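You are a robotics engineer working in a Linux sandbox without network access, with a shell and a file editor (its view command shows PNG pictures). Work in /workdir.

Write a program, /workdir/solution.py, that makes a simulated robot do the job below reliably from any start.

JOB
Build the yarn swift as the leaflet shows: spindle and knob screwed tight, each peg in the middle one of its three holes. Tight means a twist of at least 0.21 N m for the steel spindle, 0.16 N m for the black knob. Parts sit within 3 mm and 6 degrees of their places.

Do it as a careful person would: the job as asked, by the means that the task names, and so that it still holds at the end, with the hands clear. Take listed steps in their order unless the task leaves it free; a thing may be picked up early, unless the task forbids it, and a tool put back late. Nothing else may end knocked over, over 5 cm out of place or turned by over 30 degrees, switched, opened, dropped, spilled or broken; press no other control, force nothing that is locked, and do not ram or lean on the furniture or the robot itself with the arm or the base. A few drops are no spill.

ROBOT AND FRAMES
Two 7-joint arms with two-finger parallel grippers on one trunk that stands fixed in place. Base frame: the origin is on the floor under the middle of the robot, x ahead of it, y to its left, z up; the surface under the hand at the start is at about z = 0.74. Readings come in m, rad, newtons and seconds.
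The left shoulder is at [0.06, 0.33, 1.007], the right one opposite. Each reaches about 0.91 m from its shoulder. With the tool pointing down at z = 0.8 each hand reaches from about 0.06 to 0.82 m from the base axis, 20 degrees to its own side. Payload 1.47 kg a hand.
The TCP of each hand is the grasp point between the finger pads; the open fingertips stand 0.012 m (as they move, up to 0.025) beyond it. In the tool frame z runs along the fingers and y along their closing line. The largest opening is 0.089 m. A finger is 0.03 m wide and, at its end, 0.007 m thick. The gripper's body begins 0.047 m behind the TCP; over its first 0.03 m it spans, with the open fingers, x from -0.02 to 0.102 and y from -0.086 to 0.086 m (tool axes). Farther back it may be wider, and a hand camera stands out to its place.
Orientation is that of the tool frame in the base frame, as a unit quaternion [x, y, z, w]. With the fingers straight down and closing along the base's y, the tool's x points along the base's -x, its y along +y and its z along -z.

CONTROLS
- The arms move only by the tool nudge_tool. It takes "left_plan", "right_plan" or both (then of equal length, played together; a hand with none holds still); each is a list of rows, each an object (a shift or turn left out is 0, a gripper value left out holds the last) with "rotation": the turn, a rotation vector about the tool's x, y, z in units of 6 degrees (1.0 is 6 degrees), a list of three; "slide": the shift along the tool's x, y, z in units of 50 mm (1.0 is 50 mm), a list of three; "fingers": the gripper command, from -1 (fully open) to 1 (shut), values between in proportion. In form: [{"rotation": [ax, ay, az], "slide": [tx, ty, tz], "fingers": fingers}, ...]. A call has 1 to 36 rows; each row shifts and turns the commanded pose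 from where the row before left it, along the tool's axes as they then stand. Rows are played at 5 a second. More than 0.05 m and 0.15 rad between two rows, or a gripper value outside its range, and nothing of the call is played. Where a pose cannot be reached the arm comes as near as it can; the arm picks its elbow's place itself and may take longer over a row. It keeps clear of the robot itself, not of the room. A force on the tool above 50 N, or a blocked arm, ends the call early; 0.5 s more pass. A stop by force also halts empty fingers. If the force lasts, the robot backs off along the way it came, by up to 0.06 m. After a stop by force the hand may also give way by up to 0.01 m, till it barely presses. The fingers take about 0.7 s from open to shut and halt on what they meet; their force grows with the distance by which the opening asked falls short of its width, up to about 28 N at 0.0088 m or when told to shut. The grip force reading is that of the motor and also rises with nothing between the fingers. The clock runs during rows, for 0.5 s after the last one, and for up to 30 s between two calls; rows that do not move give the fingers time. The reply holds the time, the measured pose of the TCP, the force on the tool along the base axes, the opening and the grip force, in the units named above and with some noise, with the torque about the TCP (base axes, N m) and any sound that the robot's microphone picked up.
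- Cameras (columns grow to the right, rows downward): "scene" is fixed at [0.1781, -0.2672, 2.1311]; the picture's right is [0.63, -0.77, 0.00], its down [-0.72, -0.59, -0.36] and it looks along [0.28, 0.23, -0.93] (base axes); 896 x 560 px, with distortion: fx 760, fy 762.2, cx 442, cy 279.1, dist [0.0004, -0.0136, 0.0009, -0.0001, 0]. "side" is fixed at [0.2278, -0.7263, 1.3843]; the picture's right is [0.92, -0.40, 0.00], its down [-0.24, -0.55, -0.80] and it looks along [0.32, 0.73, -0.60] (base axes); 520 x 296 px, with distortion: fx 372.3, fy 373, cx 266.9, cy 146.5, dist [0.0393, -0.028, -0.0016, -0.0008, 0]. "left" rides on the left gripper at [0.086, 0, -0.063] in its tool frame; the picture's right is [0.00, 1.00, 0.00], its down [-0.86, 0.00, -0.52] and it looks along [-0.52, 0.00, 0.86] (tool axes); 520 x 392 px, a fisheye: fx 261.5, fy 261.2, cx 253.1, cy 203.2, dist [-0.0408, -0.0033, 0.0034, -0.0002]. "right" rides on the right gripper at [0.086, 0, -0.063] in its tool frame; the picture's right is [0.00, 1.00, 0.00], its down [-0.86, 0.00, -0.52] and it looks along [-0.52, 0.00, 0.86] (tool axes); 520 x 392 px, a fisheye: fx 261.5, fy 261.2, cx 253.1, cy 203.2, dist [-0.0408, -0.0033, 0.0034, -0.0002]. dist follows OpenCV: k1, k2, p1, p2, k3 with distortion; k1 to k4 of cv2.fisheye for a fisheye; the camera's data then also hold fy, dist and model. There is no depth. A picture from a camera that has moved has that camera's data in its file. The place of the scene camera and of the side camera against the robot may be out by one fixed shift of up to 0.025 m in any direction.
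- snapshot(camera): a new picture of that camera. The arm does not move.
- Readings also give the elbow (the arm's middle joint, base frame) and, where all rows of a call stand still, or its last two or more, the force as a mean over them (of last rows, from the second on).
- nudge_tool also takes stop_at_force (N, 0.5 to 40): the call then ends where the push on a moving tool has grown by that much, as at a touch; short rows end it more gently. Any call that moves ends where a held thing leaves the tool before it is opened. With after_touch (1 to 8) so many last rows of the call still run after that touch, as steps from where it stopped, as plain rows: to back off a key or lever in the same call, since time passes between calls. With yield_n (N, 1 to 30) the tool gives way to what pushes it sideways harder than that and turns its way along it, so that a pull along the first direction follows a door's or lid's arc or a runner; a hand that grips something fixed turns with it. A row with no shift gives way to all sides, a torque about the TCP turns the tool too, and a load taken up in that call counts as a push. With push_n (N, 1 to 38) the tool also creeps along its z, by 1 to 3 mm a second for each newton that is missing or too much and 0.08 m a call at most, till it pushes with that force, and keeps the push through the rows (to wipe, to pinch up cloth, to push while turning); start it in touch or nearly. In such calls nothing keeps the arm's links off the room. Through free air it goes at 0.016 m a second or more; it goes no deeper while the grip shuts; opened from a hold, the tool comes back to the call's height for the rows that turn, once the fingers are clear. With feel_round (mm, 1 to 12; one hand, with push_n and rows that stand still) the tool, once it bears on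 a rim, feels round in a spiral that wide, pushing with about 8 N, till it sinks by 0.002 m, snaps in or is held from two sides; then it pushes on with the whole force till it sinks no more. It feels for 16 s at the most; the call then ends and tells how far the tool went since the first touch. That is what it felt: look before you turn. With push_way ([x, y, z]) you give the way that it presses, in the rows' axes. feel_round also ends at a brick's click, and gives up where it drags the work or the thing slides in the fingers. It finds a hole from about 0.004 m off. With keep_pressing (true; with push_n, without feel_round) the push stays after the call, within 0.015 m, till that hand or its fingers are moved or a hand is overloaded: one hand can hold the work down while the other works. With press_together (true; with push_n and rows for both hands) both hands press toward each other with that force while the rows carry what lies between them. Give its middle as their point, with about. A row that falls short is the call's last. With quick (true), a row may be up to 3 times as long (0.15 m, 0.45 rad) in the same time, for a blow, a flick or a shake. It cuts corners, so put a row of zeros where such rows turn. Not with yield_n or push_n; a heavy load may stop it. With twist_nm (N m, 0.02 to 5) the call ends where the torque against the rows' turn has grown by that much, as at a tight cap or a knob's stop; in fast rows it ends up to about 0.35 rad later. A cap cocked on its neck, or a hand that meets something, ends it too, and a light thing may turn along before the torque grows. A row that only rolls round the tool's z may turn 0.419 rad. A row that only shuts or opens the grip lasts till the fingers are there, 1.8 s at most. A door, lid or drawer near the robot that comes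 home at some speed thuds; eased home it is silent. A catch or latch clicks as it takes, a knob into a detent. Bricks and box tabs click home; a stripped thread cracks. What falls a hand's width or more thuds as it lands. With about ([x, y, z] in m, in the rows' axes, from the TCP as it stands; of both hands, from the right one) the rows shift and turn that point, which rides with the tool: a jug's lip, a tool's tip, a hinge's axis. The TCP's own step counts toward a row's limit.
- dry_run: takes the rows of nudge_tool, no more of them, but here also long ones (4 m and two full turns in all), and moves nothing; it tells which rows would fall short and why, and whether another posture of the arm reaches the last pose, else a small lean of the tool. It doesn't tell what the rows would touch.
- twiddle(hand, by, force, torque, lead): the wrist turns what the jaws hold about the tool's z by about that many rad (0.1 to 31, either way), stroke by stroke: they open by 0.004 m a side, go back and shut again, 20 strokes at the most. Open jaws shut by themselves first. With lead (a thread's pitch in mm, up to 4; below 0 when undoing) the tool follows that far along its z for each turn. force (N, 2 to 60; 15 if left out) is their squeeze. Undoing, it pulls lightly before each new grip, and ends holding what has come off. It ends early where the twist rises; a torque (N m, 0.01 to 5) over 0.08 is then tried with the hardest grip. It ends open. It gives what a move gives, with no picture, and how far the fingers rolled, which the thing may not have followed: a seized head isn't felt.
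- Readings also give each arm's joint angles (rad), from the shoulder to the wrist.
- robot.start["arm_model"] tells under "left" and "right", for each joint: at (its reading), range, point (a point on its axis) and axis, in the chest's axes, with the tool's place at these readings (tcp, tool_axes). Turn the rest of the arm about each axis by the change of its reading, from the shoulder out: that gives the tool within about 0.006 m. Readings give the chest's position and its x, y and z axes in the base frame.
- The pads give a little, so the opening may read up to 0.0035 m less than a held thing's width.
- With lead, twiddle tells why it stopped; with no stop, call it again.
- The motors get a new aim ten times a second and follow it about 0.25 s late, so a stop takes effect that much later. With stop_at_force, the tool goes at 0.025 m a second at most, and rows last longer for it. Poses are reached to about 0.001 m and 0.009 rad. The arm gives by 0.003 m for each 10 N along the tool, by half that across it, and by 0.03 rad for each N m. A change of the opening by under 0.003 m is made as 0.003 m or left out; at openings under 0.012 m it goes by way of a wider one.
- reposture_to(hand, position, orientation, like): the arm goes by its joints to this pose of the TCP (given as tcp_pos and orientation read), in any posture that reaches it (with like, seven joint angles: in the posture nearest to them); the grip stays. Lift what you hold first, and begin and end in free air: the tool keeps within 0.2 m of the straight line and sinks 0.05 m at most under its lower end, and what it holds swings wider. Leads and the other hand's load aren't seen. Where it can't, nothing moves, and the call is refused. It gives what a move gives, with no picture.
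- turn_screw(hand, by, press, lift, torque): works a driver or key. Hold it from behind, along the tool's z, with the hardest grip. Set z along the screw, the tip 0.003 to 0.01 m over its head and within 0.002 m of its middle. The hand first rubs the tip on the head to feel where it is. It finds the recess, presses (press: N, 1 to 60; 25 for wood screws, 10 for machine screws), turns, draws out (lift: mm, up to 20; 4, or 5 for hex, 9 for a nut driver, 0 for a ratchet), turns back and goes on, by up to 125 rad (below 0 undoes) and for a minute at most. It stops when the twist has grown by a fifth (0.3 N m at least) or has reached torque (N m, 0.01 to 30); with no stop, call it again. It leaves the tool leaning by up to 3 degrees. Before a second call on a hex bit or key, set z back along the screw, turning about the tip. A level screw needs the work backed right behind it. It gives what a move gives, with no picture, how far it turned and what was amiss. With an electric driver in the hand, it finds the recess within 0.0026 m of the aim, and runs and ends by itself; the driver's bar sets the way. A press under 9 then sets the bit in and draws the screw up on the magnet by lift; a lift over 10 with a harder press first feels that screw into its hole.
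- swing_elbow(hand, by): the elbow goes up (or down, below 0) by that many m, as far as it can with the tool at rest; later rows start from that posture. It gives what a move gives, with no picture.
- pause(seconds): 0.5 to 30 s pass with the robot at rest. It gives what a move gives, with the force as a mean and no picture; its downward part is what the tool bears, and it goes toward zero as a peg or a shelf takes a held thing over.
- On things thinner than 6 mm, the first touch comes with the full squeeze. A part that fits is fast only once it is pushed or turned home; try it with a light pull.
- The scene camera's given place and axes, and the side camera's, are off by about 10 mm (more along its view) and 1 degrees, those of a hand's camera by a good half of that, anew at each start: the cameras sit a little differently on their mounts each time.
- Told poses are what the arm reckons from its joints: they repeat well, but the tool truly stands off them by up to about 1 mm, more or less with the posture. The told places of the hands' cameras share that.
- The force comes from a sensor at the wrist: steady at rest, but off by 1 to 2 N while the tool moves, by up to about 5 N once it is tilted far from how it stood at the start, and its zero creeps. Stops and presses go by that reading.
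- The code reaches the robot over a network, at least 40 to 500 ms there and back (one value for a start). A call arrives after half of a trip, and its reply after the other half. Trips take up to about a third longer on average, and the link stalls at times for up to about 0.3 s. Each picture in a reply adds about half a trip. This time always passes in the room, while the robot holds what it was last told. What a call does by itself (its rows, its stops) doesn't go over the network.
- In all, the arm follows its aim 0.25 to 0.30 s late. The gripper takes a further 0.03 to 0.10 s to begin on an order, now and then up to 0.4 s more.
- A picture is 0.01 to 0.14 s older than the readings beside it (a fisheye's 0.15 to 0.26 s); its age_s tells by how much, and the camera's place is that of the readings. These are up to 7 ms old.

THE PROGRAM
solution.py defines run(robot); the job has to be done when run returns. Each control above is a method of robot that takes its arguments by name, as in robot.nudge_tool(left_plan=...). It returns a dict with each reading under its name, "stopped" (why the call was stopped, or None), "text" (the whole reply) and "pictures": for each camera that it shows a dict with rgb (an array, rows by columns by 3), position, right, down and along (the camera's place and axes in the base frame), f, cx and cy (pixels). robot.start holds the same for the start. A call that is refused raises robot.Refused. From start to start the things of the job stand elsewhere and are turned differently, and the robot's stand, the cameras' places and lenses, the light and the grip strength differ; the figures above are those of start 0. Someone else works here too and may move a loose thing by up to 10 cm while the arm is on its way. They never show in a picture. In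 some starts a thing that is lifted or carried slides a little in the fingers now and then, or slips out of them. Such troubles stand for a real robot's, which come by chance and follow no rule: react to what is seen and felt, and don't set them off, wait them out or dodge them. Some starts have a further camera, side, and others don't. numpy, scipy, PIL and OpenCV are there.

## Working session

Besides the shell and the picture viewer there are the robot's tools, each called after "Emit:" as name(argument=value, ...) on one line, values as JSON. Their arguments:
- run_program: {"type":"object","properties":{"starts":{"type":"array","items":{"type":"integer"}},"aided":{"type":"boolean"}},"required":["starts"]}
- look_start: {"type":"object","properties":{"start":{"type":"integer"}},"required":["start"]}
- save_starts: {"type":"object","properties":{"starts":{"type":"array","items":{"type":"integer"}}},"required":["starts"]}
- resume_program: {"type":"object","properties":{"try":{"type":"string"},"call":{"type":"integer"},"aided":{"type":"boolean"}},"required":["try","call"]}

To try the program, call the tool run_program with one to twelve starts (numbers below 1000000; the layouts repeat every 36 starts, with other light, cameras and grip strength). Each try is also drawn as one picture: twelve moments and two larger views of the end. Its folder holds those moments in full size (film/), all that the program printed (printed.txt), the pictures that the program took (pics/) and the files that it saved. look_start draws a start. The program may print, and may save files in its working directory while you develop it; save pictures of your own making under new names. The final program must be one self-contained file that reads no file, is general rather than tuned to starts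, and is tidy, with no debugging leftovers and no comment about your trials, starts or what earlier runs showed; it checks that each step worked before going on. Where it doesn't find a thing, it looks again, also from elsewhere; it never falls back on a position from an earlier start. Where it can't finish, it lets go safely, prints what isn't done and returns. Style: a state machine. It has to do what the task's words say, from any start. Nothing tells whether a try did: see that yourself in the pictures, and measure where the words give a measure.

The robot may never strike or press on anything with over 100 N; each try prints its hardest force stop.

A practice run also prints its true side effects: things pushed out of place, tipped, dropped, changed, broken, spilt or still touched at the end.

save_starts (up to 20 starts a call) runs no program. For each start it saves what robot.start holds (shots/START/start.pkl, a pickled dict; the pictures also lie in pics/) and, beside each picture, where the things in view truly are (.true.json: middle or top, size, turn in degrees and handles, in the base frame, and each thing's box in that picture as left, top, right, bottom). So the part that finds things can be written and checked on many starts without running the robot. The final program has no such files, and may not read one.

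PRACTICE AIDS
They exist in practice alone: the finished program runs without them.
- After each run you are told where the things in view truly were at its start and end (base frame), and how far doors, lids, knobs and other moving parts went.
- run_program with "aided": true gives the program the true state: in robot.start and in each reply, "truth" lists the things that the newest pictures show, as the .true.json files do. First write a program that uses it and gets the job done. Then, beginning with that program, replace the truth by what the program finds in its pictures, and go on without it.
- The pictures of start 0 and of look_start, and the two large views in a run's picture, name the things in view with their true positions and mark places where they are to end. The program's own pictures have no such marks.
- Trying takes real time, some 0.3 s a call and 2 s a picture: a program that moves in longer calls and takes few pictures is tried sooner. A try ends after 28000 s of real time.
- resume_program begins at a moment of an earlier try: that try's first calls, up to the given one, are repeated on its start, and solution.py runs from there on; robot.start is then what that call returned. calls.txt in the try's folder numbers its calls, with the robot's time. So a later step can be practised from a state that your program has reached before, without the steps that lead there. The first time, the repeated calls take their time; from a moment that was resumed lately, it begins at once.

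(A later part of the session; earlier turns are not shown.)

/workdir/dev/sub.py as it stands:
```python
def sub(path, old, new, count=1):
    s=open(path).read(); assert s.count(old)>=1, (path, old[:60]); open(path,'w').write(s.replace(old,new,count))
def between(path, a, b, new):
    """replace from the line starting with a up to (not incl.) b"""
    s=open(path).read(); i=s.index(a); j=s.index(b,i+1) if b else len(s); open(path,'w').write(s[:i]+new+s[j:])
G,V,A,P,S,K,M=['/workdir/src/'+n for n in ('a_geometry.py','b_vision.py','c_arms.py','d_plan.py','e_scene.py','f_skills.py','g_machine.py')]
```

```bash
cd /workdir && cat src/g_machine.py
```

```text
# ---------------------------------------------------------------------------------------------
# The state machine
# ---------------------------------------------------------------------------------------------

class State(Enum):
    SURVEY = auto()
    NEXT_STEP = auto()
    CLEAR_WAY = auto()
    TURN_ARMS = auto()
    FETCH = auto()
    HAND_OVER = auto()
    MOUNT = auto()
    SCREW = auto()
    PRESS = auto()
    CHECK = auto()
    TIGHTEN = auto()
    INSPECT = auto()
    RECOVER = auto()
    SEARCH = auto()
    SET_DOWN = auto()
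    GIVE_UP = auto()
    DONE = auto()


PEG_STATION = 115 * DEG
PEG_SLACK = 3.5 * MM
RETREAT = 55 * MM
MOST_MISHAPS, MOST_OVERLOADS, MOST_STATES, MOST_TIGHTENINGS = 12, 2, 100, 4
# A fit or a plan that is left without data counts as a mishap too.
SETBACKS = (Mishap, ValueError, LookupError)


class Builder(Hands):
    """Each state is the method of its name, which gives the next state."""

    def __init__(self, robot):
        super().__init__(robot)
        self.step = STEPS[0]
        self.transfer = self.fitter = None
        self.turning = 0.0
        self.mishaps, self.states, self.tightenings = Counter(), Counter(), Counter()
        self.interrupted = State.SURVEY
        self.trouble_spot = None

    def run(self, state=State.SURVEY):
        while state is not State.DONE:
            self.states[self.step] += 1
            if self.states[self.step] > MOST_STATES:
                state = State.GIVE_UP
            mark(self, state)  #DEV
            try:
                state = getattr(self, f"on_{state.name.lower()}")()
            except SETBACKS as mishap:
                print(f"{self.step.name}: {mishap}")
                note("MISHAP", mishap)  #DEV
                self.mishaps[self.step] += 1
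                self.failures[self.attempt] += 1
                if state not in (State.RECOVER, State.SEARCH):
                    self.interrupted, self.trouble_spot = state, self.spot_of(mishap)
                hopeless = self.mishaps[self.step] > MOST_MISHAPS or self.rig.overloads > MOST_OVERLOADS
                state = State.GIVE_UP if hopeless else State.RECOVER

    def on_survey(self):
        rig, self.scene = self.rig, Scene()
        for hand in HANDS:
            rig.reposture(hand, self.parking(hand))
        views, bars = self.survey(), []
        for kind in BARS:
            bars += [part(kind, guess) for guess in candidates(kind, np.eye(4), views, bars, WHOLE_TABLE, TABLE, 1)]
        rig.mounts = calibrate(views, bars, rig.mounts)
        self.scene.loose = [body for body in bars if judge(body, views, bars)]
        if not self.find_all(views):
            return State.GIVE_UP
        self.scene.lay_out(views)
        return State.NEXT_STEP

    def further_views(self):
        """Yields further views with the place they are of: the block, the whole table, then its parts from close by."""
        scene = self.scene
        if self.loads:
            self.on_set_down()
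        if "block" in scene.fixtures and {"peg", "spindle"} & set(scene.missing([])):
            place = scene.fixtures["block"].middle + 0.04 * UP
            yield self.look_at(place, 2), place
        self.park_both()
        yield self.survey(), self.trouble_spot
        for x, y in itertools.product((0.62, 0.4), (-0.25, 0.0, 0.25)):
            place = np.array([x, y, TABLE + 0.04])
            yield self.look_at(place, 2), place

    def find_all(self, views):
        """Takes stock, and looks from elsewhere as long as something is missing. True if the step can go on."""
        for more, place in itertools.chain([([], self.trouble_spot)], self.further_views()):
            views += more
            missing = self.scene.take_stock(views, list(self.carried().values()), place)
            note("missing", missing)  #DEV
            if not missing:
                return True
        print("Not found: " + ", ".join(missing))
        at_hand = self.step.kind not in missing or any(body.kind == self.step.kind for body in self.scene.loose)
        return at_hand and not {"swift", "block"} & set(missing)

    def peg_hand(self):
        return "left" if self.scene.fixtures["block"].place[1] > self.scene.swift.centre[1] else "right"

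    def peg_turn(self, step):
        """How far the arms must turn, clockwise where it is far, to bring a peg's hole to its station."""
        swift = self.scene.swift
        angle = SIDE[self.peg_hand()] * PEG_STATION - bearing(swift.seat(step)[:3, 3] - swift.centre)
        return wrap(angle + 135 * DEG) - 135 * DEG

    def arms_offset(self):
        """How far the arms must turn to stand to the feet as in the leaflet."""
        yaws = self.scene.swift.yaws
        return wrap(yaws["beech foot"] + STEP["beech arm"].angle - yaws["beech arm"] + 60 * DEG, np.pi) - 60 * DEG

    def on_next_step(self):
        scene, swift = self.scene, self.scene.swift
        screws = swift.screws()
        if not swift.tight.issuperset(screws) and self.tightenings[screws[-1]] < MOST_TIGHTENINGS:
            self.step = screws[-1]
            if swift.fitted[self.step] > PITCH:
                return State.SCREW
            self.turning = wrap(self.arms_offset(), np.pi / 2) if self.step.kind == "knob" else 0.0
            return State.TURN_ARMS if abs(self.turning) > 6 * DEG else State.TIGHTEN
        for step, gap in swift.fitted.items():
            if step.kind == "peg" and gap > PEG_SLACK and self.mishaps[step] < 4:
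                self.step, self.turning = step, self.peg_turn(step)
                return State.TURN_ARMS if abs(self.turning) > 20 * DEG else State.PRESS
        pending = swift.pending()
        if not pending:
            self.turning = self.arms_offset()
            return State.TURN_ARMS if abs(self.turning) > 3 * DEG else State.INSPECT
        if any(map(scene.adopt, pending if pending[0].kind == "peg" else pending[:1])):
            return State.NEXT_STEP
        self.step = pending[0]
        if self.step.kind == "peg":
            self.step = max(pending, key=self.peg_turn)
            self.turning = self.peg_turn(self.step)
            if abs(self.turning) > 20 * DEG:
                return State.TURN_ARMS
        return State.CLEAR_WAY if scene.in_the_way(swift, self.step) else State.FETCH

    def free_spots(self, planner, body, for_both):
        """Yields poses on free spots for each of the part's attitudes, the usual one first."""
        room = FEET_ROOM if body.kind in ("spacer", "spindle", "beech arm", "walnut foot") else ARMS_ROOM
        for attitude in ATTITUDES[body.kind]:
            yield planner.free_spots(body, attitude, self.scene.area, self.scene.swift.centre, room + 0.012, for_both)

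    def plan_aside(self, body, for_both=False):
        """A transfer that lays the part on a free spot, as near as can be to its usual attitude."""
        planner, grips = self.planner(targets=[body]), GRIPS[body.kind] + LEANING_GRIPS.get(body.kind, [])
        transfers = (planner.carry(body, grips, np.eye(4), spots) for spots in self.free_spots(planner, body, for_both))
        return next(filter(None, transfers), None)

    def lay_aside(self, body, transfer):
        self.pick(body, transfer.take)
        self.scene.loose.append(self.put_down(transfer.give, np.eye(4)))

    def on_clear_way(self):
        for body in sorted(self.scene.in_the_way(self.scene.swift, self.step), key=lambda body: body.shape.radius):
            if transfer := self.plan_aside(body):
                note("aside", body.kind, transfer.take.hand, transfer.cost, transfer.give.variant[:2, 3])  #DEV
                self.lay_aside(body, transfer)
                return State.NEXT_STEP
        raise Mishap("the parts in the way cannot be moved")

    def mounting(self):
        """The pose at which the step's part is let go or begins to turn, and what the hand must be able to do there."""
        step = self.step
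        options = {"rise": step.entry - step.home + 0.03}
        if step.torque:
            options["sequel"] = lambda tool: [tool @ turn(z=angle) for angle in np.arange(0.5, 4.1, 0.5)]
        return moved(self.scene.swift.seat(step), step.drive * UP * bool(step.torque)), options

    def plan_fetch(self, body):
        planner, (seat, options) = self.planner(targets=[body]), self.mounting()
        grips = [grip for grip in GRIPS[body.kind] if grip.mounts]
        hands = [self.peg_hand()] if body.kind == "peg" else HANDS
        return (planner.carry(body, grips, seat, symmetries(body.kind), hands, **options)
                or planner.hand_over(body, grips, seat, symmetries(body.kind), hands, **options))

    def on_fetch(self):
        """Takes up the step's part. Where no grip suits, it is laid out anew, or else a neighbour of it."""
        bodies = self.scene.parts_for(self.step)
        if not bodies:
            raise Mishap(f"the {self.step.kind} is missing")
        for body in bodies + self.scene.neighbours(bodies[0]):
            if transfer := body in bodies and self.plan_fetch(body):
                note("plan", transfer.take.hand, transfer.give.hand, transfer.take.cost, transfer.take.grip.cost, transfer.give.cost, transfer.take.opening * 1000)  #DEV
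                self.transfer = transfer
                self.pick(body, transfer.take)
                return State.HAND_OVER if transfer.receiver else State.MOUNT
            if transfer := self.plan_aside(body, for_both=True):
                note("regrasp", body.kind, transfer.take.hand, transfer.cost, transfer.take.grip.cost, transfer.give.variant[:2, 3])  #DEV
                self.lay_aside(body, transfer)
                return State.NEXT_STEP
        raise Mishap(f"there is no way to grip the {self.step.kind}", bodies[0].middle)

    def on_hand_over(self):
        self.hand_over(self.transfer)
        return State.MOUNT

    def on_mount(self):
        step, swift, (hand,) = self.step, self.scene.swift, self.loads
        self.fitter, (seat, options) = hand, self.mounting()
        give = self.planner(hand).stance(hand, self.loads[hand].grip, seat, symmetries(step.kind), False, **options)
        if give is None:
            raise Mishap("the hand cannot take it to its place")
        if step is STEPS[0]:
            self.put_down(give, seat)
            swift.add(step)
        elif step.kind == "peg":
            self.hold_arm(OTHER[hand])
            self.stand_peg(hand, step, give.variant)
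            del self.loads[hand]
            swift.add(step, step.drive)
            return State.PRESS
        else:
            self.let_in(hand, step, give.variant)
            swift.add(step, step.drive)
            if step.torque:
                return State.SCREW
            self.release(hand, give.opening)
        return State.CHECK

    def on_screw(self):
        step, swift = self.step, self.scene.swift
        if not self.loads:
            stance = self.planner(targets=[step.name]).hold(
                HANDS, GRIPS[step.kind][:1], swift.bodies()[step.name].pose, symmetries(step.kind), **self.mounting()[1])
            if stance is None:
                raise Mishap(f"there is no way to reach the {step.kind}")
            self.park(OTHER[stance.hand])
            part_pose = self.reach_swift(stance, step.name)
            self.shut(stance.hand, stance.grip.width)
            self.take_up(stance, swift.bodies()[step.name], part_pose)
        (self.fitter, load), = self.loads.items()
        self.screw_in(self.fitter, step)
        self.release(self.fitter, load.grip.width + 0.022)
        return State.CHECK

    def on_press(self):
        step, swift = self.step, self.scene.swift
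        hand = self.fitter = self.peg_hand()
        if not self.anchors:
            self.park(hand)
            self.hold_arm(OTHER[hand])
            peg = swift.bodies()[step.name].pose
            stance = self.planner(hand, [step.name]).hold([hand], GRIPS["peg"][:1], peg, symmetries("peg"))
            if stance is None:
                raise Mishap("there is no way to reach the peg")
            self.reach_swift(stance, step.name)
        swift.add(step, self.press(hand, swift.seat(step)))
        self.release(hand, 0.04, 0.09 * UP)
        self.release(OTHER[hand])
        if swift.fitted[step] > PEG_SLACK:
            raise Mishap("it does not go home")
        return State.CHECK

    def hold_arm(self, hand):
        """Grips the far end of the arm that takes the peg, so that it cannot tip."""
        swift, step = self.scene.swift, self.step
        arm = swift.bodies()[step.on].pose
        stance = self.planner(hand, ROTOR).hold([hand], ARM_HOLDS, arm, [turn(z=step.angle + np.pi)])
        if stance is None:
            raise Mishap("there is no way to hold the arm")
        self.hold_swift(stance, step.on)

    def on_check(self):
        view = self.rig.look(self.fitter)
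        self.sight_swift([view])
        self.confirm(self.step, [view])
        self.failures.clear()
        return State.NEXT_STEP

    def confirm(self, step, views):
        """Makes sure that a fitted part is at its place."""
        swift = self.scene.swift
        body = swift.bodies()[step.name]
        match = fit(body, views, self.scene.bodies(but=[step.name]), (0.7, 0.7, 3, 0, 0, 0), reaches=(5, 4, 3, 3))
        truth_note(self.rig, body)  #DEV
        note("check", step.name, (match.body.place - body.place) * 1000, match.share, match.count, match.shown)  #DEV
        if match.refuted or (match and step.kind in BARS and (match.body.place - body.place)[2] > 5 * MM):
            del swift.fitted[step]
            raise Mishap(f"the {step.name} is not at its place")

    def plan_tightening(self):
        """A stance that holds a foot, the foot's name, and a stance of the other hand that turns the screw.

        For the knob the walnut foot is preferred: against it the spindle draws up further.
        """
        step, swift, arms, holds, best = self.step, self.scene.swift, self.rig.arms, [], (np.inf,)
        bodies, grips = swift.bodies(), COLLAR_HOLDS if step.kind == "spindle" else GRIPS["knob"][:1]
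        for name in FEET:
            planner, reluctance = self.planner(targets=[name]), 2.5 * (step.kind == "knob" and name == "beech foot")
            holds += [(holder, name) for hand, grip, end in itertools.product(HANDS, FOOT_HOLDS, symmetries(name))
                      if (holder := planner.stance(hand, grip, bodies[name].pose, [end], penalty=lambda tool: reluctance,
                                                   sequel=lambda tool: [tool @ shift(z=-RETREAT)]))]
        for holder, name in sorted(holds, key=lambda hold: hold[0].cost):
            if holder.cost + 2.0 > best[0]:
                break
            holding = Body("gripper", gripper(holder.opening), holder.tool(bodies[name].pose))
            beside = cKDTree(arms[holder.hand].span(holding.pose))
            hand = OTHER[holder.hand]
            worker = self.planner(targets=[step.name], extra=[holding]).hold(
                [hand], grips, bodies[step.name].pose, symmetries(step.kind),
                sequel=lambda tool: arc(tool, swift.centre, -TIGHTENING_STROKE, 0.27),
                penalty=lambda tool: 30 * max(0.28 - beside.query(arms[hand].span(tool))[0].min(), 0))
            if worker and holder.cost + worker.cost < best[0]:
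                best = holder.cost + worker.cost, holder, name, worker
        if len(best) == 1:
            raise Mishap("there is no way to hold the feet")
        note("tighten plan", best[0], len(holds))  #DEV
        return best[1:]

    def on_tighten(self):
        """Tightens the step's screw. The knob's twist passes through the spindle and so counts for both."""
        swift, (holder, foot, worker) = self.scene.swift, self.plan_tightening()
        self.park(worker.hand)
        self.hold_swift(holder, foot)
        twist = self.tighten(worker, self.step)
        swift.locate([self.rig.look(worker.hand)], self.scene.around_swift())
        self.park(worker.hand)
        # The knob drags an arm round over the holding hand, which therefore leaves backward rather than upward.
        self.release(holder.hand, holder.grip.width + 0.012, -RETREAT * self.rig.pose(holder.hand)[:3, 2])
        self.tightenings[self.step] += 1
        if twist < SNUG:
            raise Mishap("the twist does not rise")
        print(f"{self.step.name}: turned home with {twist:.2f} N m")
        swift.add(self.step)
        swift.tight.update(screw for screw in swift.screws() if twist >= screw.torque)
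        return State.NEXT_STEP

    def on_turn_arms(self):
        swift, planner = self.scene.swift, self.planner(targets=ROTOR)
        bodies = swift.bodies()
        for angle in self.turning * np.array([1, 0.5, 0.25]):
            stances = {name: planner.hold(HANDS, ARM_HOLDS, bodies[name].pose, symmetries(name),
                                          sequel=lambda tool: arc(tool, swift.centre, angle, 0.15)) for name in ARMS}
            if name := min(filter(stances.get, stances), key=lambda name: stances[name].cost, default=None):
                break
        else:
            raise Mishap("there is no way to turn the arms")
        stance = stances[name]
        note("turn", name, stance.hand, stance.cost, np.degrees(angle))  #DEV
        self.park(OTHER[stance.hand])
        yaw = swift.yaws[name]
        self.hold_swift(stance, name)
        angle += yaw - swift.yaws[name]
        self.turn_about(stance.hand, swift.centre, angle, 0.08)
        note("turned", self.rig.force(stance.hand))  #DEV
        swift.spin(ARMS, angle)
        self.release(stance.hand)
        self.sight_swift([self.rig.look(stance.hand)])
        return State.NEXT_STEP

    def on_inspect(self):
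        views = self.look_at(self.scene.swift.centre + 0.1 * UP, 2)
        self.sight_swift(views)
        for step in STEPS[-5:]:
            self.confirm(step, views)
        self.park_both()
        self.report()
        return State.DONE

    def park_both(self, but=()):
        for hand in sorted(set(HANDS) - set(but), key=lambda hand: -self.rig.pose(hand)[2, 3]):
            self.park(hand)

    def free_hands(self):
        """Lifts a load out of the work, then lets go of whatever else is held."""
        for hand in sorted(set(HANDS) - self.parked, key=lambda hand: hand not in self.loads):
            self.back_off(hand)

    def spot_of(self, mishap):
        busy = list(self.loads) or set(HANDS) - self.parked or HANDS
        place = getattr(mishap, "place", None)
        x, y, _ = np.mean([self.rig.pose(hand)[:3, 3] for hand in busy], 0) if place is None else place
        return np.array([x, y, TABLE + 0.04])

    def on_recover(self):
        self.free_hands()
        self.park_both(but=self.loads)
        return State.SURVEY if self.interrupted is State.SURVEY else State.SEARCH

    def on_search(self):
        swift, views = self.scene.swift, self.look_at(self.trouble_spot, 2 if self.loads else 3)
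        if not self.find_all(views):
            return State.GIVE_UP
        if self.step in swift.fitted and self.interrupted in (State.MOUNT, State.SCREW, State.PRESS, State.CHECK):
            self.confirm(self.step, nearest(views, swift.bodies()[self.step.name].middle, 3))
        if not self.loads:
            if not swift.fitted:
                self.scene.swift = self.scene.choose_site()
            return State.NEXT_STEP
        if self.interrupted not in (State.HAND_OVER, State.MOUNT) or self.mishaps[self.step] % 3 == 0:
            return State.SET_DOWN
        return State.HAND_OVER if self.interrupted is State.HAND_OVER else State.MOUNT

    def on_set_down(self):
        """Lays the load on a free spot: as it usually lies if the hand can, else as it is held."""
        (hand, load), = self.loads.items()
        body, planner = self.carried()[hand], self.planner(hand)
        grip = Grip(inverse(load.body.pose), load.grip.width, 0.0, False)
        as_held = planner.free_spots(body, pose(body.pose[:3, :3]), self.scene.area, self.scene.swift.centre, ARMS_ROOM, True)
        for spots in itertools.chain(self.free_spots(planner, body, True), [as_held]):
            if stance := planner.stance(hand, grip, np.eye(4), spots, False):
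                self.scene.loose.append(self.put_down(stance, np.eye(4)))
                return State.NEXT_STEP
        raise Mishap(f"there is no room to lay the {body.kind} down")

    def let_go(self):
        """Lowers whatever is still held straight down until it bears, and releases it."""
        for hand, body in self.carried().items():
            self.lower(hand, moved(self.rig.pose(hand), (TABLE - body.skin()[:, 2].min()) * UP))
            self.release(hand)

    def on_give_up(self):
        for action in (self.free_hands, lambda: self.loads and self.on_set_down(), self.let_go, self.park_both):
            try:
                action()
            except SETBACKS as mishap:
                print(f"while letting go: {mishap}")
        self.report()
        return State.DONE

    def report(self):
        swift = self.scene.swift or Swift(None, 0.0)
        undone = [f"{step.name} not fitted" for step in swift.pending()]
        undone += [f"{step.name} not tight" for step in swift.screws() if step not in swift.tight]
        undone += [f"{step.name} not home" for step, gap in swift.fitted.items() if gap > PEG_SLACK]
        undone += ["the finished swift not found again"] * swift.lost
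        print("Not done: " + "; ".join(undone) if undone else "The swift is built.")


def run(robot):
    Builder(robot).run()
```

```bash
cd /workdir && cat runs/066_start156/notes.txt | awk 'NR>0' | tail -n 110 | cut -c1-220 | head -70; cat tmp/s.py; cat dev/build.py
```

```text
   202 cross beech arm 0.87 373 402
   202 cross beech foot 0.97 108 110
   202 swift [0.16 -0.20 0.0] [119.7 -149.2 164.8 -105.1]
   202 check upper ring [-0.35 0.42 1.6] 1.00 30 30
202 t=473 FETCH knob
   202 regrasp knob right 6.06 1.84 [0.35 -0.22]
   204 sight knob [1.2 -0.42 0.00] 1.00 30
   208 grip 29.70 28.30 [0.30 -0.20 -0.30]
   209 weight 0.30
   211   ERR knob [0.52 0.03 -2.0] tilt 0 0.27
   211 load 1 [-2.2 -0.18 -0.05] [0.03 0.14 -0.00] 0.91 20
   213 put -1.55
214 t=521 FETCH knob
   214 plan right right 0.71 0.00 2.95 60.00
   216 sight knob [0.93 0.31 0.00] 0.93 39
   219 grip 30.00 28.10 [0.10 0.50 -0.40]
   220 weight 0.20
220 t=534 MOUNT knob
   221 !! right hand out of reach, approached as far as the arm can: row 7 (row 7: joint 6, 7 at its end (1 is at the shoulder); short by 0.009 m and 0.052 rad)
   221 travel fell short right [104.6 115.5 40.7] [-0.456, 1.391, 1.747, 1.997, 1.808, -1.656, -3.06]
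   222 !! right hand out of reach, approached as far as the arm can: row 1 (row 1: joint 6, 7 at its end (1 is at the shoulder); short by 0.01 m and 0.0 rad)
   223 REFUSED reposture_to it found no way there; nothing moved
   223 MISHAP reposture_to was refused: it found no way there; nothing moved
223 t=538 RECOVER knob
224 t=539 SEARCH knob
   227 !! right hand out of reach, approached as far as the arm can: row 13 (row 13: joint 6, 7 at its end (1 is at the shoulder); short by 0.002 m and 0.122 rad)
   227 travel fell short right [-3.5 4.0 0.40] [-0.375, 1.244, 1.768, 1.874, 1.937, -1.651, -3.06]
   228 !! right hand out of reach, approached as far as the arm can: row 1 (row 1: joint 6, 7 at its end (1 is at the shoulder); short by 0.019 m and 0.0 rad)
   229 REFUSED reposture_to it found no way there; nothing moved
   229 MISHAP reposture_to was refused: it found no way there; nothing moved
229 t=547 RECOVER knob
230 t=549 SEARCH knob
   233 !! right hand out of reach, approached as far as the arm can: row 13 (row 13: joint 6, 7 at its end (1 is at the shoulder); short by 0.002 m and 0.122 rad)
   233 travel fell short right [-3.1 3.7 0.90] [-0.374, 1.248, 1.772, 1.88, 1.932, -1.651, -3.056]
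   234 !! right hand out of reach, approached as far as the arm can: row 1 (row 1: joint 6, 7 at its end (1 is at the shoulder); short by 0.019 m and 0.0 rad)
   235 REFUSED reposture_to it found no way there; nothing moved
   235 MISHAP reposture_to was refused: it found no way there; nothing moved
235 t=557 RECOVER knob
236 t=558 SEARCH knob
   239 !! right hand out of reach, approached as far as the arm can: row 13 (row 13: joint 6, 7 at its end (1 is at the shoulder); short by 0.002 m and 0.122 rad)
   239 travel fell short right [-3.9 4.6 1.4] [-0.374, 1.248, 1.768, 1.876, 1.932, -1.653, -3.06]
   240 !! right hand out of reach, approached as far as the arm can: row 1 (row 1: joint 6, 7 at its end (1 is at the shoulder); short by 0.019 m and 0.0 rad)
   241 REFUSED reposture_to it found no way there; nothing moved
   241 MISHAP reposture_to was refused: it found no way there; nothing moved
241 t=567 RECOVER knob
242 t=568 SEARCH knob
   245 !! right hand out of reach, approached as far as the arm can: row 13 (row 13: joint 6, 7 at its end (1 is at the shoulder); short by 0.003 m and 0.122 rad)
   245 travel fell short right [-4.1 3.8 -0.10] [-0.37, 1.248, 1.768, 1.864, 1.941, -1.656, -3.061]
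   246 !! right hand out of reach, approached as far as the arm can: row 1 (row 1: joint 6, 7 at its end (1 is at the shoulder); short by 0.019 m and 0.0 rad)
   247 REFUSED reposture_to it found no way there; nothing moved
   247 MISHAP reposture_to was refused: it found no way there; nothing moved
247 t=577 RECOVER knob
248 t=578 SEARCH knob
   251 !! right hand out of reach, approached as far as the arm can: row 13 (row 13: joint 6, 7 at its end (1 is at the shoulder); short by 0.002 m and 0.122 rad)
   251 travel fell short right [-3.1 4.4 0.30] [-0.375, 1.248, 1.77, 1.874, 1.939, -1.651, -3.063]
   252 !! right hand out of reach, approached as far as the arm can: row 1 (row 1: joint 6, 7 at its end (1 is at the shoulder); short by 0.019 m and 0.0 rad)
   253 REFUSED reposture_to it found no way there; nothing moved
   253 MISHAP reposture_to was refused: it found no way there; nothing moved
253 t=587 RECOVER knob
254 t=588 SEARCH knob
   257 !! right hand out of reach, approached as far as the arm can: row 13 (row 13: joint 6, 7 at its end (1 is at the shoulder); short by 0.002 m and 0.122 rad)
   257 travel fell short right [-3.5 4.2 0.70] [-0.374, 1.246, 1.768, 1.874, 1.934, -1.653, -3.06]
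   258 !! right hand out of reach, approached as far as the arm can: row 1 (row 1: joint 6, 7 at its end (1 is at the shoulder); short by 0.019 m and 0.0 rad)
   259 REFUSED reposture_to it found no way there; nothing moved
   259 MISHAP reposture_to was refused: it found no way there; nothing moved
259 t=597 RECOVER knob
260 t=598 SEARCH knob
   263 !! right hand out of reach, approached as far as the arm can: row 13 (row 13: joint 6, 7 at its end (1 is at the shoulder); short by 0.002 m and 0.122 rad)
   263 travel fell short right [-3.4 3.5 0.70] [-0.375, 1.25, 1.773, 1.88, 1.93, -1.651, -3.058]
   264 !! right hand out of reach, approached as far as the arm can: row 1 (row 1: joint 6, 7 at its end (1 is at the shoulder); short by 0.019 m and 0.0 rad)
import sys; sys.path.insert(0,'/workdir/dev')
from runlib import *
Run(sys.argv[1]).show(int(sys.argv[2]),int(sys.argv[3]))
"""build.py final | dev [extra.py] | resume RUN CALL [extra.py]"""
import sys,glob,re,pickle,zlib,base64
src=''.join(open(f).read() for f in sorted(glob.glob('/workdir/src/[a-z]_*.py')))
mode=sys.argv[1]
if mode=='final': out=''.join(l for l in src.splitlines(True) if not l.rstrip().endswith('#DEV'))
else:
    out=src+open('/workdir/dev/devtail.py').read(); rest=sys.argv[2:]
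    if mode=='resume':
        start,log,marks=pickle.load(open(f'/workdir/runs/{rest[0]}/log.pkl','rb'))
        n,state,blob=[m for m in marks if m[0]==int(rest[1])][0]
        first={k:start[k] for k in ('arm_model','chest axes','chest position')}; first['pictures']={h:{k:v for k,v in start['pictures'][h].items() if k!='rgb'} for h in ('left','right')}
        out+='\nDEV["resume"]=%r\n'%base64.b64encode(zlib.compress(pickle.dumps((first,state,blob)))); rest=rest[2:]; calls=open(f'/workdir/runs/{sys.argv[2]}/calls.txt').read().splitlines(); print('resume at',n,state,'-> call',n+len(calls)-len(log))
    for f in rest: out+='\n'+open(f).read()
open('/workdir/solution.py','w').write(out); compile(out,'solution.py','exec'); print(len(out.splitlines()),'lines')
```

```bash
cd /workdir && python3 tmp/s.py 066_start156 200 240 | cut -c1-260
```

```text
200 nudge r 20 {'stop_at_force': 3.0} t470.4 [520.2 -31.  860.3] F [0.1, 0.2, 0.0] M [-0.02, -0.01, 0.0] w26.7 stopped in row 19 (right hand): the force on the tool changed by as much as was asked; the commanded pose now lies on the row's line, as far along as
201 nudge r 8 {} t472.9 [520.7 -30.4 920.2] F [0.1, -0.1, -0.4] M [0.01, 0.01, 0.0] w48.8 
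202 snap right
203 nudge r 17 {} t491.7 [ 864.  -210.9 1024.8] F [0.4, -0.2, -0.3] M [0.04, -0.04, 0.04] w59.7 
204 snap right
205 nudge r 36 {'stop_at_force': 4} t500.1 [ 864.1 -215.3  849.5] F [0.2, -0.2, -0.1] M [0.04, -0.04, 0.03] w59.7 
206 nudge r 18 {'stop_at_force': 4} t504.4 [ 863.3 -215.8  770. ] F [0.4, 0.0, -0.5] M [0.03, -0.06, 0.01] w59.7 
207 nudge r 3 {} t505.8 [ 864.6 -213.3  772.7] F [0.4, 0.0, -0.2] M [0.01, -0.03, 0.02] w59.7 
208 nudge r 1 {} t507.2 [ 864.4 -213.8  772.8] F [0.3, -0.2, -0.3] M [0.03, -0.05, 0.02] w29.7 
209 nudge r 4 {} t508.7 [ 864.1 -213.1  801.9] F [0.2, 0.0, -0.6] M [0.03, -0.06, 0.01] w29.7 
210 nudge r 21 {} t513.7 [ 347.7 -212.9  817.4] F [0.4, 0.0, -0.5] M [0.02, -0.01, -0.04] w29.7 
211 snap right
212 nudge r 1 {} t515.0 [ 347.9 -211.9  814.8] F [0.2, -0.1, -0.4] M [0.03, -0.03, -0.03] w29.7 
213 nudge r 16 {'stop_at_force': 3.0} t518.7 [ 348.9 -213.   772.9] F [0.2, 0.1, 0.0] M [0.0, -0.03, -0.05] w29.7 stopped in row 15 (right hand): the force on the tool changed by as much as was asked; the commanded pose now lies on the row's line, as far along
214 nudge r 8 {} t521.2 [ 348.3 -213.   832.3] F [0.2, 0.2, -0.2] M [0.01, -0.02, -0.06] w51.5 
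215 nudge r 18 {} t526.0 [ 354.8 -214.9  826.3] F [0.1, 0.0, -0.4] M [0.01, 0.02, 0.0] w59.7 
216 snap right
217 nudge r 15 {'stop_at_force': 4} t530.1 [ 354.3 -215.5  769.9] F [-0.1, 0.2, -0.2] M [-0.03, -0.02, 0.0] w59.7 
218 nudge r 3 {} t531.5 [ 355.3 -215.8  770.9] F [0.1, 0.4, -0.4] M [-0.05, 0.01, 0.0] w59.7 
219 nudge r 1 {} t532.8 [ 355.3 -215.8  770.9] F [0.1, 0.5, -0.4] M [-0.07, 0.02, 0.0] w30.0 
220 nudge r 4 {} t534.4 [ 354.8 -215.6  800.5] F [0.5, -0.1, -0.6] M [0.02, 0.07, 0.0] w30.0 
221 nudge r 19 {} t536.6 [ 416.4 -146.7  868.2] F [-0.2, 0.3, -1.0] M [-0.03, -0.04, -0.01] w30.0 
222 nudge r 6 {} t537.6 [ 415.2 -146.   885. ] F [0.0, -0.1, -0.5] M [0.02, 0.0, 0.0] w30.0 
223 reposture_to it found no way there; nothing moved
224 nudge r 1 {'stop_at_force': 6} t538.8 [ 415.3 -146.1  885. ] F [0.2, 0.1, -0.4] M [0.0, 0.03, 0.0] w30.0 
225 nudge r 16 {} t542.7 [ 444.9 -146.5  920.3] F [0.0, 0.1, -0.6] M [-0.01, 0.0, 0.0] w30.0 
226 snap right
227 nudge r 17 {} t546.5 [ 413.5 -120.5  919.6] F [0.5, 0.2, -0.5] M [-0.02, 0.07, -0.01] w30.0 
228 nudge r 4 {} t547.4 [ 412.5 -120.9  928.7] F [0.2, 0.2, -0.8] M [-0.02, 0.03, -0.01] w30.0 
229 reposture_to it found no way there; nothing moved
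230 nudge r 1 {'stop_at_force': 6} t548.6 [ 412.5 -120.9  928.5] F [0.2, 0.1, -0.8] M [-0.01, 0.02, -0.01] w30.0 
231 nudge r 16 {} t552.6 [ 444.9 -146.   920.2] F [0.4, 0.3, -0.5] M [-0.04, 0.06, 0.0] w30.0 
232 snap right
233 nudge r 17 {} t556.4 [ 413.1 -120.2  919.1] F [0.1, -0.1, -0.4] M [0.03, 0.01, 0.0] w30.0 
234 nudge r 4 {} t557.3 [ 412.3 -120.3  928.2] F [0.0, 0.0, -0.6] M [0.01, -0.01, -0.01] w30.0 
235 reposture_to it found no way there; nothing moved
236 nudge r 1 {'stop_at_force': 6} t558.5 [ 412.2 -120.3  927.9] F [0.0, -0.2, -0.6] M [0.03, -0.01, -0.01] w30.0 
237 nudge r 16 {} t562.5 [ 445.  -145.4  920. ] F [0.3, 0.0, -0.5] M [0.01, 0.04, 0.0] w30.0 
238 snap right
239 nudge r 17 {} t566.2 [ 413.9 -121.1  918.6] F [0.3, 0.3, -0.4] M [-0.03, 0.04, 0.0] w30.0 
240 nudge r 4 {} t567.2 [ 412.8 -120.4  928.2] F [0.1, 0.2, -0.6] M [-0.03, 0.01, 0.0] w30.0 
```

```bash
cd /workdir && grep -H "travel fell short" runs/*/notes.txt | grep -v 066_ | cut -c1-200 | tail -40; ls runs | wc -l; ls runs/*/notes.txt | wc -l
```

```text
runs/025_start1/notes.txt:   138 travel fell short right [-233.7 -482.1 191.2] [0.663, 1.288, 0.185, 0.37, -0.449, 1.724, -0.565]
runs/025_start1/notes.txt:   155 travel fell short right [-235.8 -479.1 191.3] [0.627, 1.248, 0.272, 0.449, -0.518, 1.698, -0.532]
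runs/025_start1/notes.txt:   172 travel fell short right [-237.6 -479.4 189.9] [0.642, 1.265, 0.22, 0.41, -0.471, 1.703, -0.543]
runs/025_start1/notes.txt:   189 travel fell short right [-246.0 -464.5 186.7] [0.613, 1.283, 0.262, 0.368, -0.506, 1.731, -0.51]
runs/025_start1/notes.txt:   202 travel fell short left [66.0 -193.3 -185.7] [-2.033, 0.077, 2.648, 1.819, -0.431, 1.517, 1.377]
runs/025_start1/notes.txt:   208 travel fell short right [-238.3 -474.9 187.5] [0.627, 1.279, 0.281, 0.38, -0.522, 1.73, -0.532]
runs/025_start1/notes.txt:   221 travel fell short left [64.9 -193.7 -184.7] [-2.018, 0.086, 2.635, 1.831, -0.442, 1.506, 1.389]
runs/025_start2/notes.txt:   460 travel fell short left [-27.3 542.6 22.3] [0.654, 0.33, 0.559, 1.625, -0.747, 1.417, 1.944]
runs/025_start2/notes.txt:   465 travel fell short left [-26.5 542.9 -11.4] [0.667, 0.316, 0.56, 1.55, -0.731, 1.489, 1.897]
runs/025_start2/notes.txt:   470 travel fell short left [-27.0 542.8 -43.2] [0.681, 0.314, 0.559, 1.468, -0.724, 1.56, 1.852]
runs/025_start4/notes.txt:   483 travel fell short left [24.1 -81.4 -23.4] [-2.107, -1.1, 1.763, 1.028, -2.072, -1.662, 3.063]
runs/025_start7/notes.txt:   342 travel fell short left [-39.4 588.1 47.2] [-1.611, -0.508, 2.594, 1.47, -0.286, 1.253, 1.581]
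runs/025_start7/notes.txt:   405 travel fell short left [-39.6 596.9 7.5] [-1.176, -0.723, 2.0, 1.475, -0.063, 1.197, 1.454]
runs/025_start7/notes.txt:   468 travel fell short left [-42.4 595.6 26.1] [0.489, 0.621, 0.953, 1.405, -1.052, 1.583, 1.96]
runs/025_start7/notes.txt:   530 travel fell short left [-42.4 597.3 7.8] [-1.19, -0.728, 2.007, 1.461, -0.061, 1.206, 1.449]
runs/025_start7/notes.txt:   631 travel fell short left [-42.0 596.8 5.9] [-1.166, -0.737, 1.976, 1.478, -0.051, 1.19, 1.436]
runs/025_start7/notes.txt:   694 travel fell short left [-46.9 598.9 22.5] [0.518, 0.621, 0.913, 1.374, -1.033, 1.578, 1.941]
runs/028_start11/notes.txt:   272 travel fell short right [-6.1 6.8 0.23] [3.061, -1.075, -1.583, 1.765, 1.993, -1.428, -1.393]
runs/029_start20/notes.txt:   197 travel fell short right [6.5 7.3 -61.2] [0.37, 1.218, 0.319, 0.389, -0.297, 1.553, -0.799]
runs/029_start20/notes.txt:   207 travel fell short right [4.8 5.7 -48.4] [0.407, 1.274, 0.178, 0.311, -0.173, 1.562, -0.836]
runs/029_start20/notes.txt:   217 travel fell short right [5.1 6.0 -49.4] [0.428, 1.239, 0.024, 0.368, -0.019, 1.538, -0.86]
runs/029_start20/notes.txt:   227 travel fell short right [4.9 7.2 -48.1] [0.428, 1.244, 0.017, 0.365, -0.016, 1.538, -0.084]
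runs/029_start20/notes.txt:   237 travel fell short right [5.8 6.5 -49.7] [0.421, 1.216, 0.049, 0.41, -0.04, 1.522, -0.852]
runs/029_start20/notes.txt:   247 travel fell short right [4.4 5.3 -51.9] [0.429, 1.189, 0.012, 0.457, -0.012, 1.492, -0.084]
runs/029_start20/notes.txt:   257 travel fell short right [4.7 5.7 -50.1] [0.424, 1.203, 0.03, 0.435, -0.024, 1.504, -0.855]
runs/029_start20/notes.txt:   267 travel fell short right [4.4 7.2 -50.7] [0.417, 1.26, 0.08, 0.326, -0.075, 1.555, -0.077]
runs/029_start20/notes.txt:   277 travel fell short right [5.8 3.3 -48.7] [0.435, 1.206, 0.016, 0.431, -0.021, 1.506, -0.344]
runs/029_start20/notes.txt:   287 travel fell short right [4.0 7.5 -50.2] [0.428, 1.21, 0.005, 0.422, -0.003, 1.511, -0.862]
runs/033_start28/notes.txt:   138 travel fell short right [-17.2 35.7 -74.8] [3.058, -1.049, -1.599, 1.435, -1.07, 1.578, 0.873]
runs/033_start28/notes.txt:   146 travel fell short right [-17.2 34.6 -74.8] [3.061, -1.025, -1.627, 1.435, -1.04, 1.557, 0.855]
runs/033_start67/notes.txt:   135 travel fell short right [-25.3 50.7 -78.3] [3.06, -0.972, -1.607, 1.545, -0.974, 1.553, 0.236]
runs/033_start67/notes.txt:   143 travel fell short right [-28.0 52.9 -78.4] [3.063, -0.967, -1.616, 1.536, -0.967, 1.56, 0.223]
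runs/033_start67/notes.txt:   151 travel fell short right [-24.1 51.6 -77.8] [3.06, -0.951, -1.625, 1.55, -0.949, 1.539, 0.234]
runs/033_start67/notes.txt:   159 travel fell short right [-25.8 52.2 -78.2] [3.056, -0.995, -1.587, 1.543, -0.993, 1.573, 0.239]
runs/033_start67/notes.txt:   167 travel fell short right [-26.3 52.3 -78.1] [3.058, -0.97, -1.609, 1.545, -0.97, 1.553, 0.23]
runs/033_start67/notes.txt:   175 travel fell short right [-27.7 51.6 -77.6] [3.056, -0.956, -1.625, 1.546, -0.955, 1.538, 0.223]
runs/033_start67/notes.txt:   183 travel fell short right [-26.6 52.0 -79.2] [3.063, -0.977, -1.604, 1.536, -0.976, 1.566, 0.23]
runs/033_start67/notes.txt:   191 travel fell short right [-27.3 51.9 -79.4] [3.058, -0.956, -1.62, 1.545, -0.958, 1.545, 0.227]
runs/033_start67/notes.txt:   195 travel fell short right [-29.2 52.9 -90.9] [3.061, -0.951, -1.607, 1.517, -0.953, 1.571, 0.225]
runs/033_start69/notes.txt:   530 travel fell short left [71.9 69.3 -9.4] [0.007, 1.281, 1.203, 0.469, 2.019, -1.669, -3.046]
204
109
```

```bash
cd /workdir && cat dev/runlib.py dev/devtail.py; cat tmp/p19.py; cat tmp/stop_after_knob.py; ls runs/065_start156; head -5 runs/065_start156/calls.txt
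```

```text
from lib import *
import built
class Run:
    def __init__(s,name):
        s.start,s.log,s.marks=pickle.load(open(f'/workdir/runs/{name}/log.pkl','rb'))
    def builder(s,n):
        """state at the last mark at or before call n"""
        m=[m for m in s.marks if m[0]<=n][-1]
        class F: start=s.start; Refused=KeyError
        if 'rgb' not in F.start['pictures']['left']: pass
        b=restore(F,m[2]); b.rig.readings=s.readings(m[0]); return b
    def readings(s,n):
        for name,k,r in s.log[:n][::-1]:
            if name!='snapshot' and isinstance(r,dict): return r
        return s.start
    def view(s,n,mounts=None):
        """n: 1-based call number of a snapshot"""
        name,k,r=s.log[n-1]; assert name=='snapshot',name; h=k['camera']; rd=s.readings(n)
        mounts=mounts or s.builder(max(n,s.marks[min(1,len(s.marks)-1)][0])).rig.mounts
        return View(r['pictures'][h],h,mounts[h],[Body('gripper',gripper(rd[x+'_gripper_width']),tool(rd,x)) for x in HANDS])
    def truth(s,n,name):
        return [t for t in s.log[n-1][2].get('truth',[]) if NAMES.get(t['name'],t['name'])==name]
    def show(s,a,b):
        for i in range(a,min(b,len(s.log))+1):
            name,k,r=s.log[i-1]
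            if name=='snapshot': print(i,'snap',k['camera']); continue
            if not isinstance(r,dict): print(i,name,r); continue
            h=k.get('hand') or ('left' if 'left_plan' in k else 'right')
            print(i,name[:5],h[0],len(k.get(h+'_plan',[])),{a:b for a,b in k.items() if a not in('hand','left_plan','right_plan','position','like','orientation','about')},'t%.1f'%r['time_s'],(np.array(r[h+'_tcp_pos'])*1000).round(1),'F',r[h+'_contact_force'],'M',r[h+'_moment'],'w%.1f'%(r[h+'_gripper_width']*1000),r['stopped'] or '')
def sheet(R,ns,bodies=None,s=1.3,out='tmp/a.png',cols=2):
    ims=[]
    for n in ns:
        v=R.view(n); b=R.builder(n); bs=bodies or b.scene.bodies(); im=drawfit(v,bs,s); cv2.putText(im,'%d %s'%(n,v.hand),(5,20),0,0.6,(0,255,255),2); ims.append(im)
    while len(ims)%cols: ims.append(ims[0]*0)
    cv2.imwrite(out,np.vstack([np.hstack(ims[i:i+cols]) for i in range(0,len(ims),cols)]))
def zoom(v,bodies,centre,half=55,s=5,others=None):
    im=drawfit(v,bodies,s,others); c=(v.pixels(centre)*s).astype(int); h=half*s
    im=cv2.copyMakeBorder(im,h,h,h,h,0); return im[c[1]:c[1]+2*h,c[0]:c[0]+2*h]


# ---- development wrapper (never in the final program) ----
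import pickle, time, traceback, base64, zlib
DEV = {"log": [], "marks": [], "notes": [], "resume": None, "quiet": False, "hook": None}


def _fmt(v):
    if isinstance(v, (float, np.floating)): return "%.2f" % v
    if isinstance(v, np.ndarray): return "[" + " ".join("%.1f" % a if abs(a) >= 1 or a == 0 else "%.2f" % a for a in v.ravel()) + "]"
    return str(v)


def note(*a):
    DEV["notes"].append("   %d " % len(DEV["log"]) + " ".join(map(_fmt, a)))
    if DEV.get("echo"): print(DEV["notes"][-1])


def truth_note(rig, body):
    """how far the estimate is from the truth (aided runs)"""
    if not DEV["log"]: return
    T = [t for t in DEV["log"][-1][2].get("truth", []) if "centre" in t and body.kind in t["name"] and (body.kind != "peg" or "block" not in t["name"])]
    if T:
        t = min(T, key=lambda t: norm(body.middle - t["centre"])); d = (body.middle - t["centre"]) * 1000
        if norm(d) > 1.6: note("  ERR", body.kind, d, "tilt", t["tilt"], np.degrees(lean(body.pose)))


def yaw_note(rig, hand):
    if "truth" not in rig.readings: return ""
    T = rig.robot.snapshot(camera=hand)["truth"]
    return " ".join("%s=%.0f" % (t["name"].split()[-1][:4], t["yaw"]) for t in T if any(k in t["name"] for k in ("spindle", "knob", "walnut foot")))


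def _freeze(b):
    return pickle.dumps(_plain({k: v for k, v in vars(b).items() if k != "rig"} | {"mounts": b.rig.mounts}, {}))


def _plain(o, memo):
    if isinstance(o, Shape): return ("@shape", next(k for k, s in SHAPES.items() if s is o))
    if isinstance(o, Step): return ("@step", o.name)
    if isinstance(o, Enum): return ("@state", o.name)
    if isinstance(o, Counter): return ("@counter", [(_plain(k, memo), v) for k, v in o.items()])
    if isinstance(o, dict): return ("@dict", [(_plain(k, memo), _plain(v, memo)) for k, v in o.items()])
    if isinstance(o, (list, set, tuple)): return ("@" + type(o).__name__, [_plain(v, memo) for v in o])
    if type(o).__name__ == "View": return None
    if hasattr(o, "__dict__"):
        if id(o) in memo: return ("@ref", memo[id(o)])
        memo[id(o)] = n = len(memo)
        return ("@obj", type(o).__name__, n, _plain(vars(o), memo))
    return o


def _thaw(o, memo):
    if not isinstance(o, tuple): return o
    t = o[0]
    if t == "@shape": return SHAPES[o[1]]
    if t == "@step": return STEP[o[1]]
    if t == "@state": return State[o[1]]
    if t == "@counter": return Counter({_thaw(k, memo): v for k, v in o[1]})
    if t == "@dict": return {_thaw(k, memo): _thaw(v, memo) for k, v in o[1]}
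    if t == "@ref": return memo[o[1]]
    if t == "@obj" and o[1] == "function": return None
    if t == "@obj":
        c = globals()[o[1]]
        x = memo[o[2]] = Scene() if c is Scene else object.__new__(c)
        vars(x).update(_thaw(o[3], memo)); return x
    return {"@list": list, "@set": set, "@tuple": tuple}[t](_thaw(v, memo) for v in o[1])


def mark(b, state):
    DEV["marks"].append((len(DEV["log"]), state.name, _freeze(b)))
    if state is not State.NEXT_STEP:
        DEV["notes"].append("%d t=%.0f %s %s" % (len(DEV["log"]), b.rig.readings.get("time_s", 0), state.name, b.step.name))
        if DEV.get("echo"): print(DEV["notes"][-1])
    if DEV["hook"]: DEV["hook"](b, state)


def restore(robot, blob):
    b = Builder(robot); d = _thaw(pickle.loads(blob), {})
    b.rig.mounts = d.pop("mounts"); vars(b).update({k: v for k, v in d.items() if not k.startswith("on_")}); return b


class Logger:
    def __init__(s, robot, start): s.robot, s.start, s.Refused = robot, start, robot.Refused
    def __getattr__(s, name):
        def f(**k):
            try: r = getattr(s.robot, name)(**k)
            except s.Refused as e:
                DEV["log"].append((name, k, str(e))); note("REFUSED", name, e); raise
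            DEV["log"].append((name, k, r))
            for line in r["text"].split("\n"):
                if any(w in line for w in ("heard", "out of reach", "left the tool", "blocked", "fell short", "kept clear")): note("!!", line[:200])
            return r
        return f


def run(robot):
    t0 = time.time(); start = robot.start
    if DEV["resume"]:
        first, state, blob = pickle.loads(zlib.decompress(base64.b64decode(DEV["resume"])))
        start = {**first, **{k: v for k, v in start.items() if k != "pictures"}}
    try:
        lg = Logger(robot, start)
        if DEV["resume"]:
            lg.start = {**start, **lg.pause(seconds=0.5), "pictures": first["pictures"]}
            b = restore(lg, blob)
            DEV.get("main", lambda b, s: b.run(s))(b, State[state])
        else: Builder(lg).run()
    except Exception:
        print(traceback.format_exc()[-700:])
    finally:
        print("calls", len(DEV["log"]), "real %.0f" % (time.time() - t0))
        open("notes.txt", "w").write("\n".join(DEV["notes"]) + "\n")
        pickle.dump((start, DEV["log"], DEV["marks"]), open("log.pkl", "wb"))
import sys; sys.path.insert(0,'/workdir/dev')
from sub import *
sub(M,'''PEG_SLACK = 3.5 * MM
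''','''PEG_SLACK = 3.5 * MM
RETREAT = 55 * MM
''')
sub(M,'''                      if (holder := planner.stance(hand, grip, bodies[name].pose, [end], penalty=lambda tool: reluctance))]
''','''                      if (holder := planner.stance(hand, grip, bodies[name].pose, [end], penalty=lambda tool: reluctance,
                                                   sequel=lambda tool: [tool @ shift(z=-RETREAT)]))]
''')
sub(M,'''        self.release(holder.hand)
        self.tightenings''','''        # The knob drags an arm round over the holding hand, which therefore leaves backward rather than upward.
        self.release(holder.hand, holder.grip.width + 0.012, -RETREAT * self.rig.pose(holder.hand)[:3, 2])
        self.tightenings''')
def _main(b, state):
    orig = b.on_tighten
    def t():
        orig(); b.park_both(); b.sight_swift(b.look_at(b.scene.swift.centre + 0.1 * UP, 1)); b.park_both(); return State.DONE
    b.on_tighten = t
    b.run(state)
DEV["main"] = _main
calls.txt
film
film.png
pics
printed.txt
solution.py
1 3.9 s reposture_to
2 7.6 s reposture_to
3 8.6 s nudge_tool
4 10.3 s reposture_to
5 11.5 s pause
```

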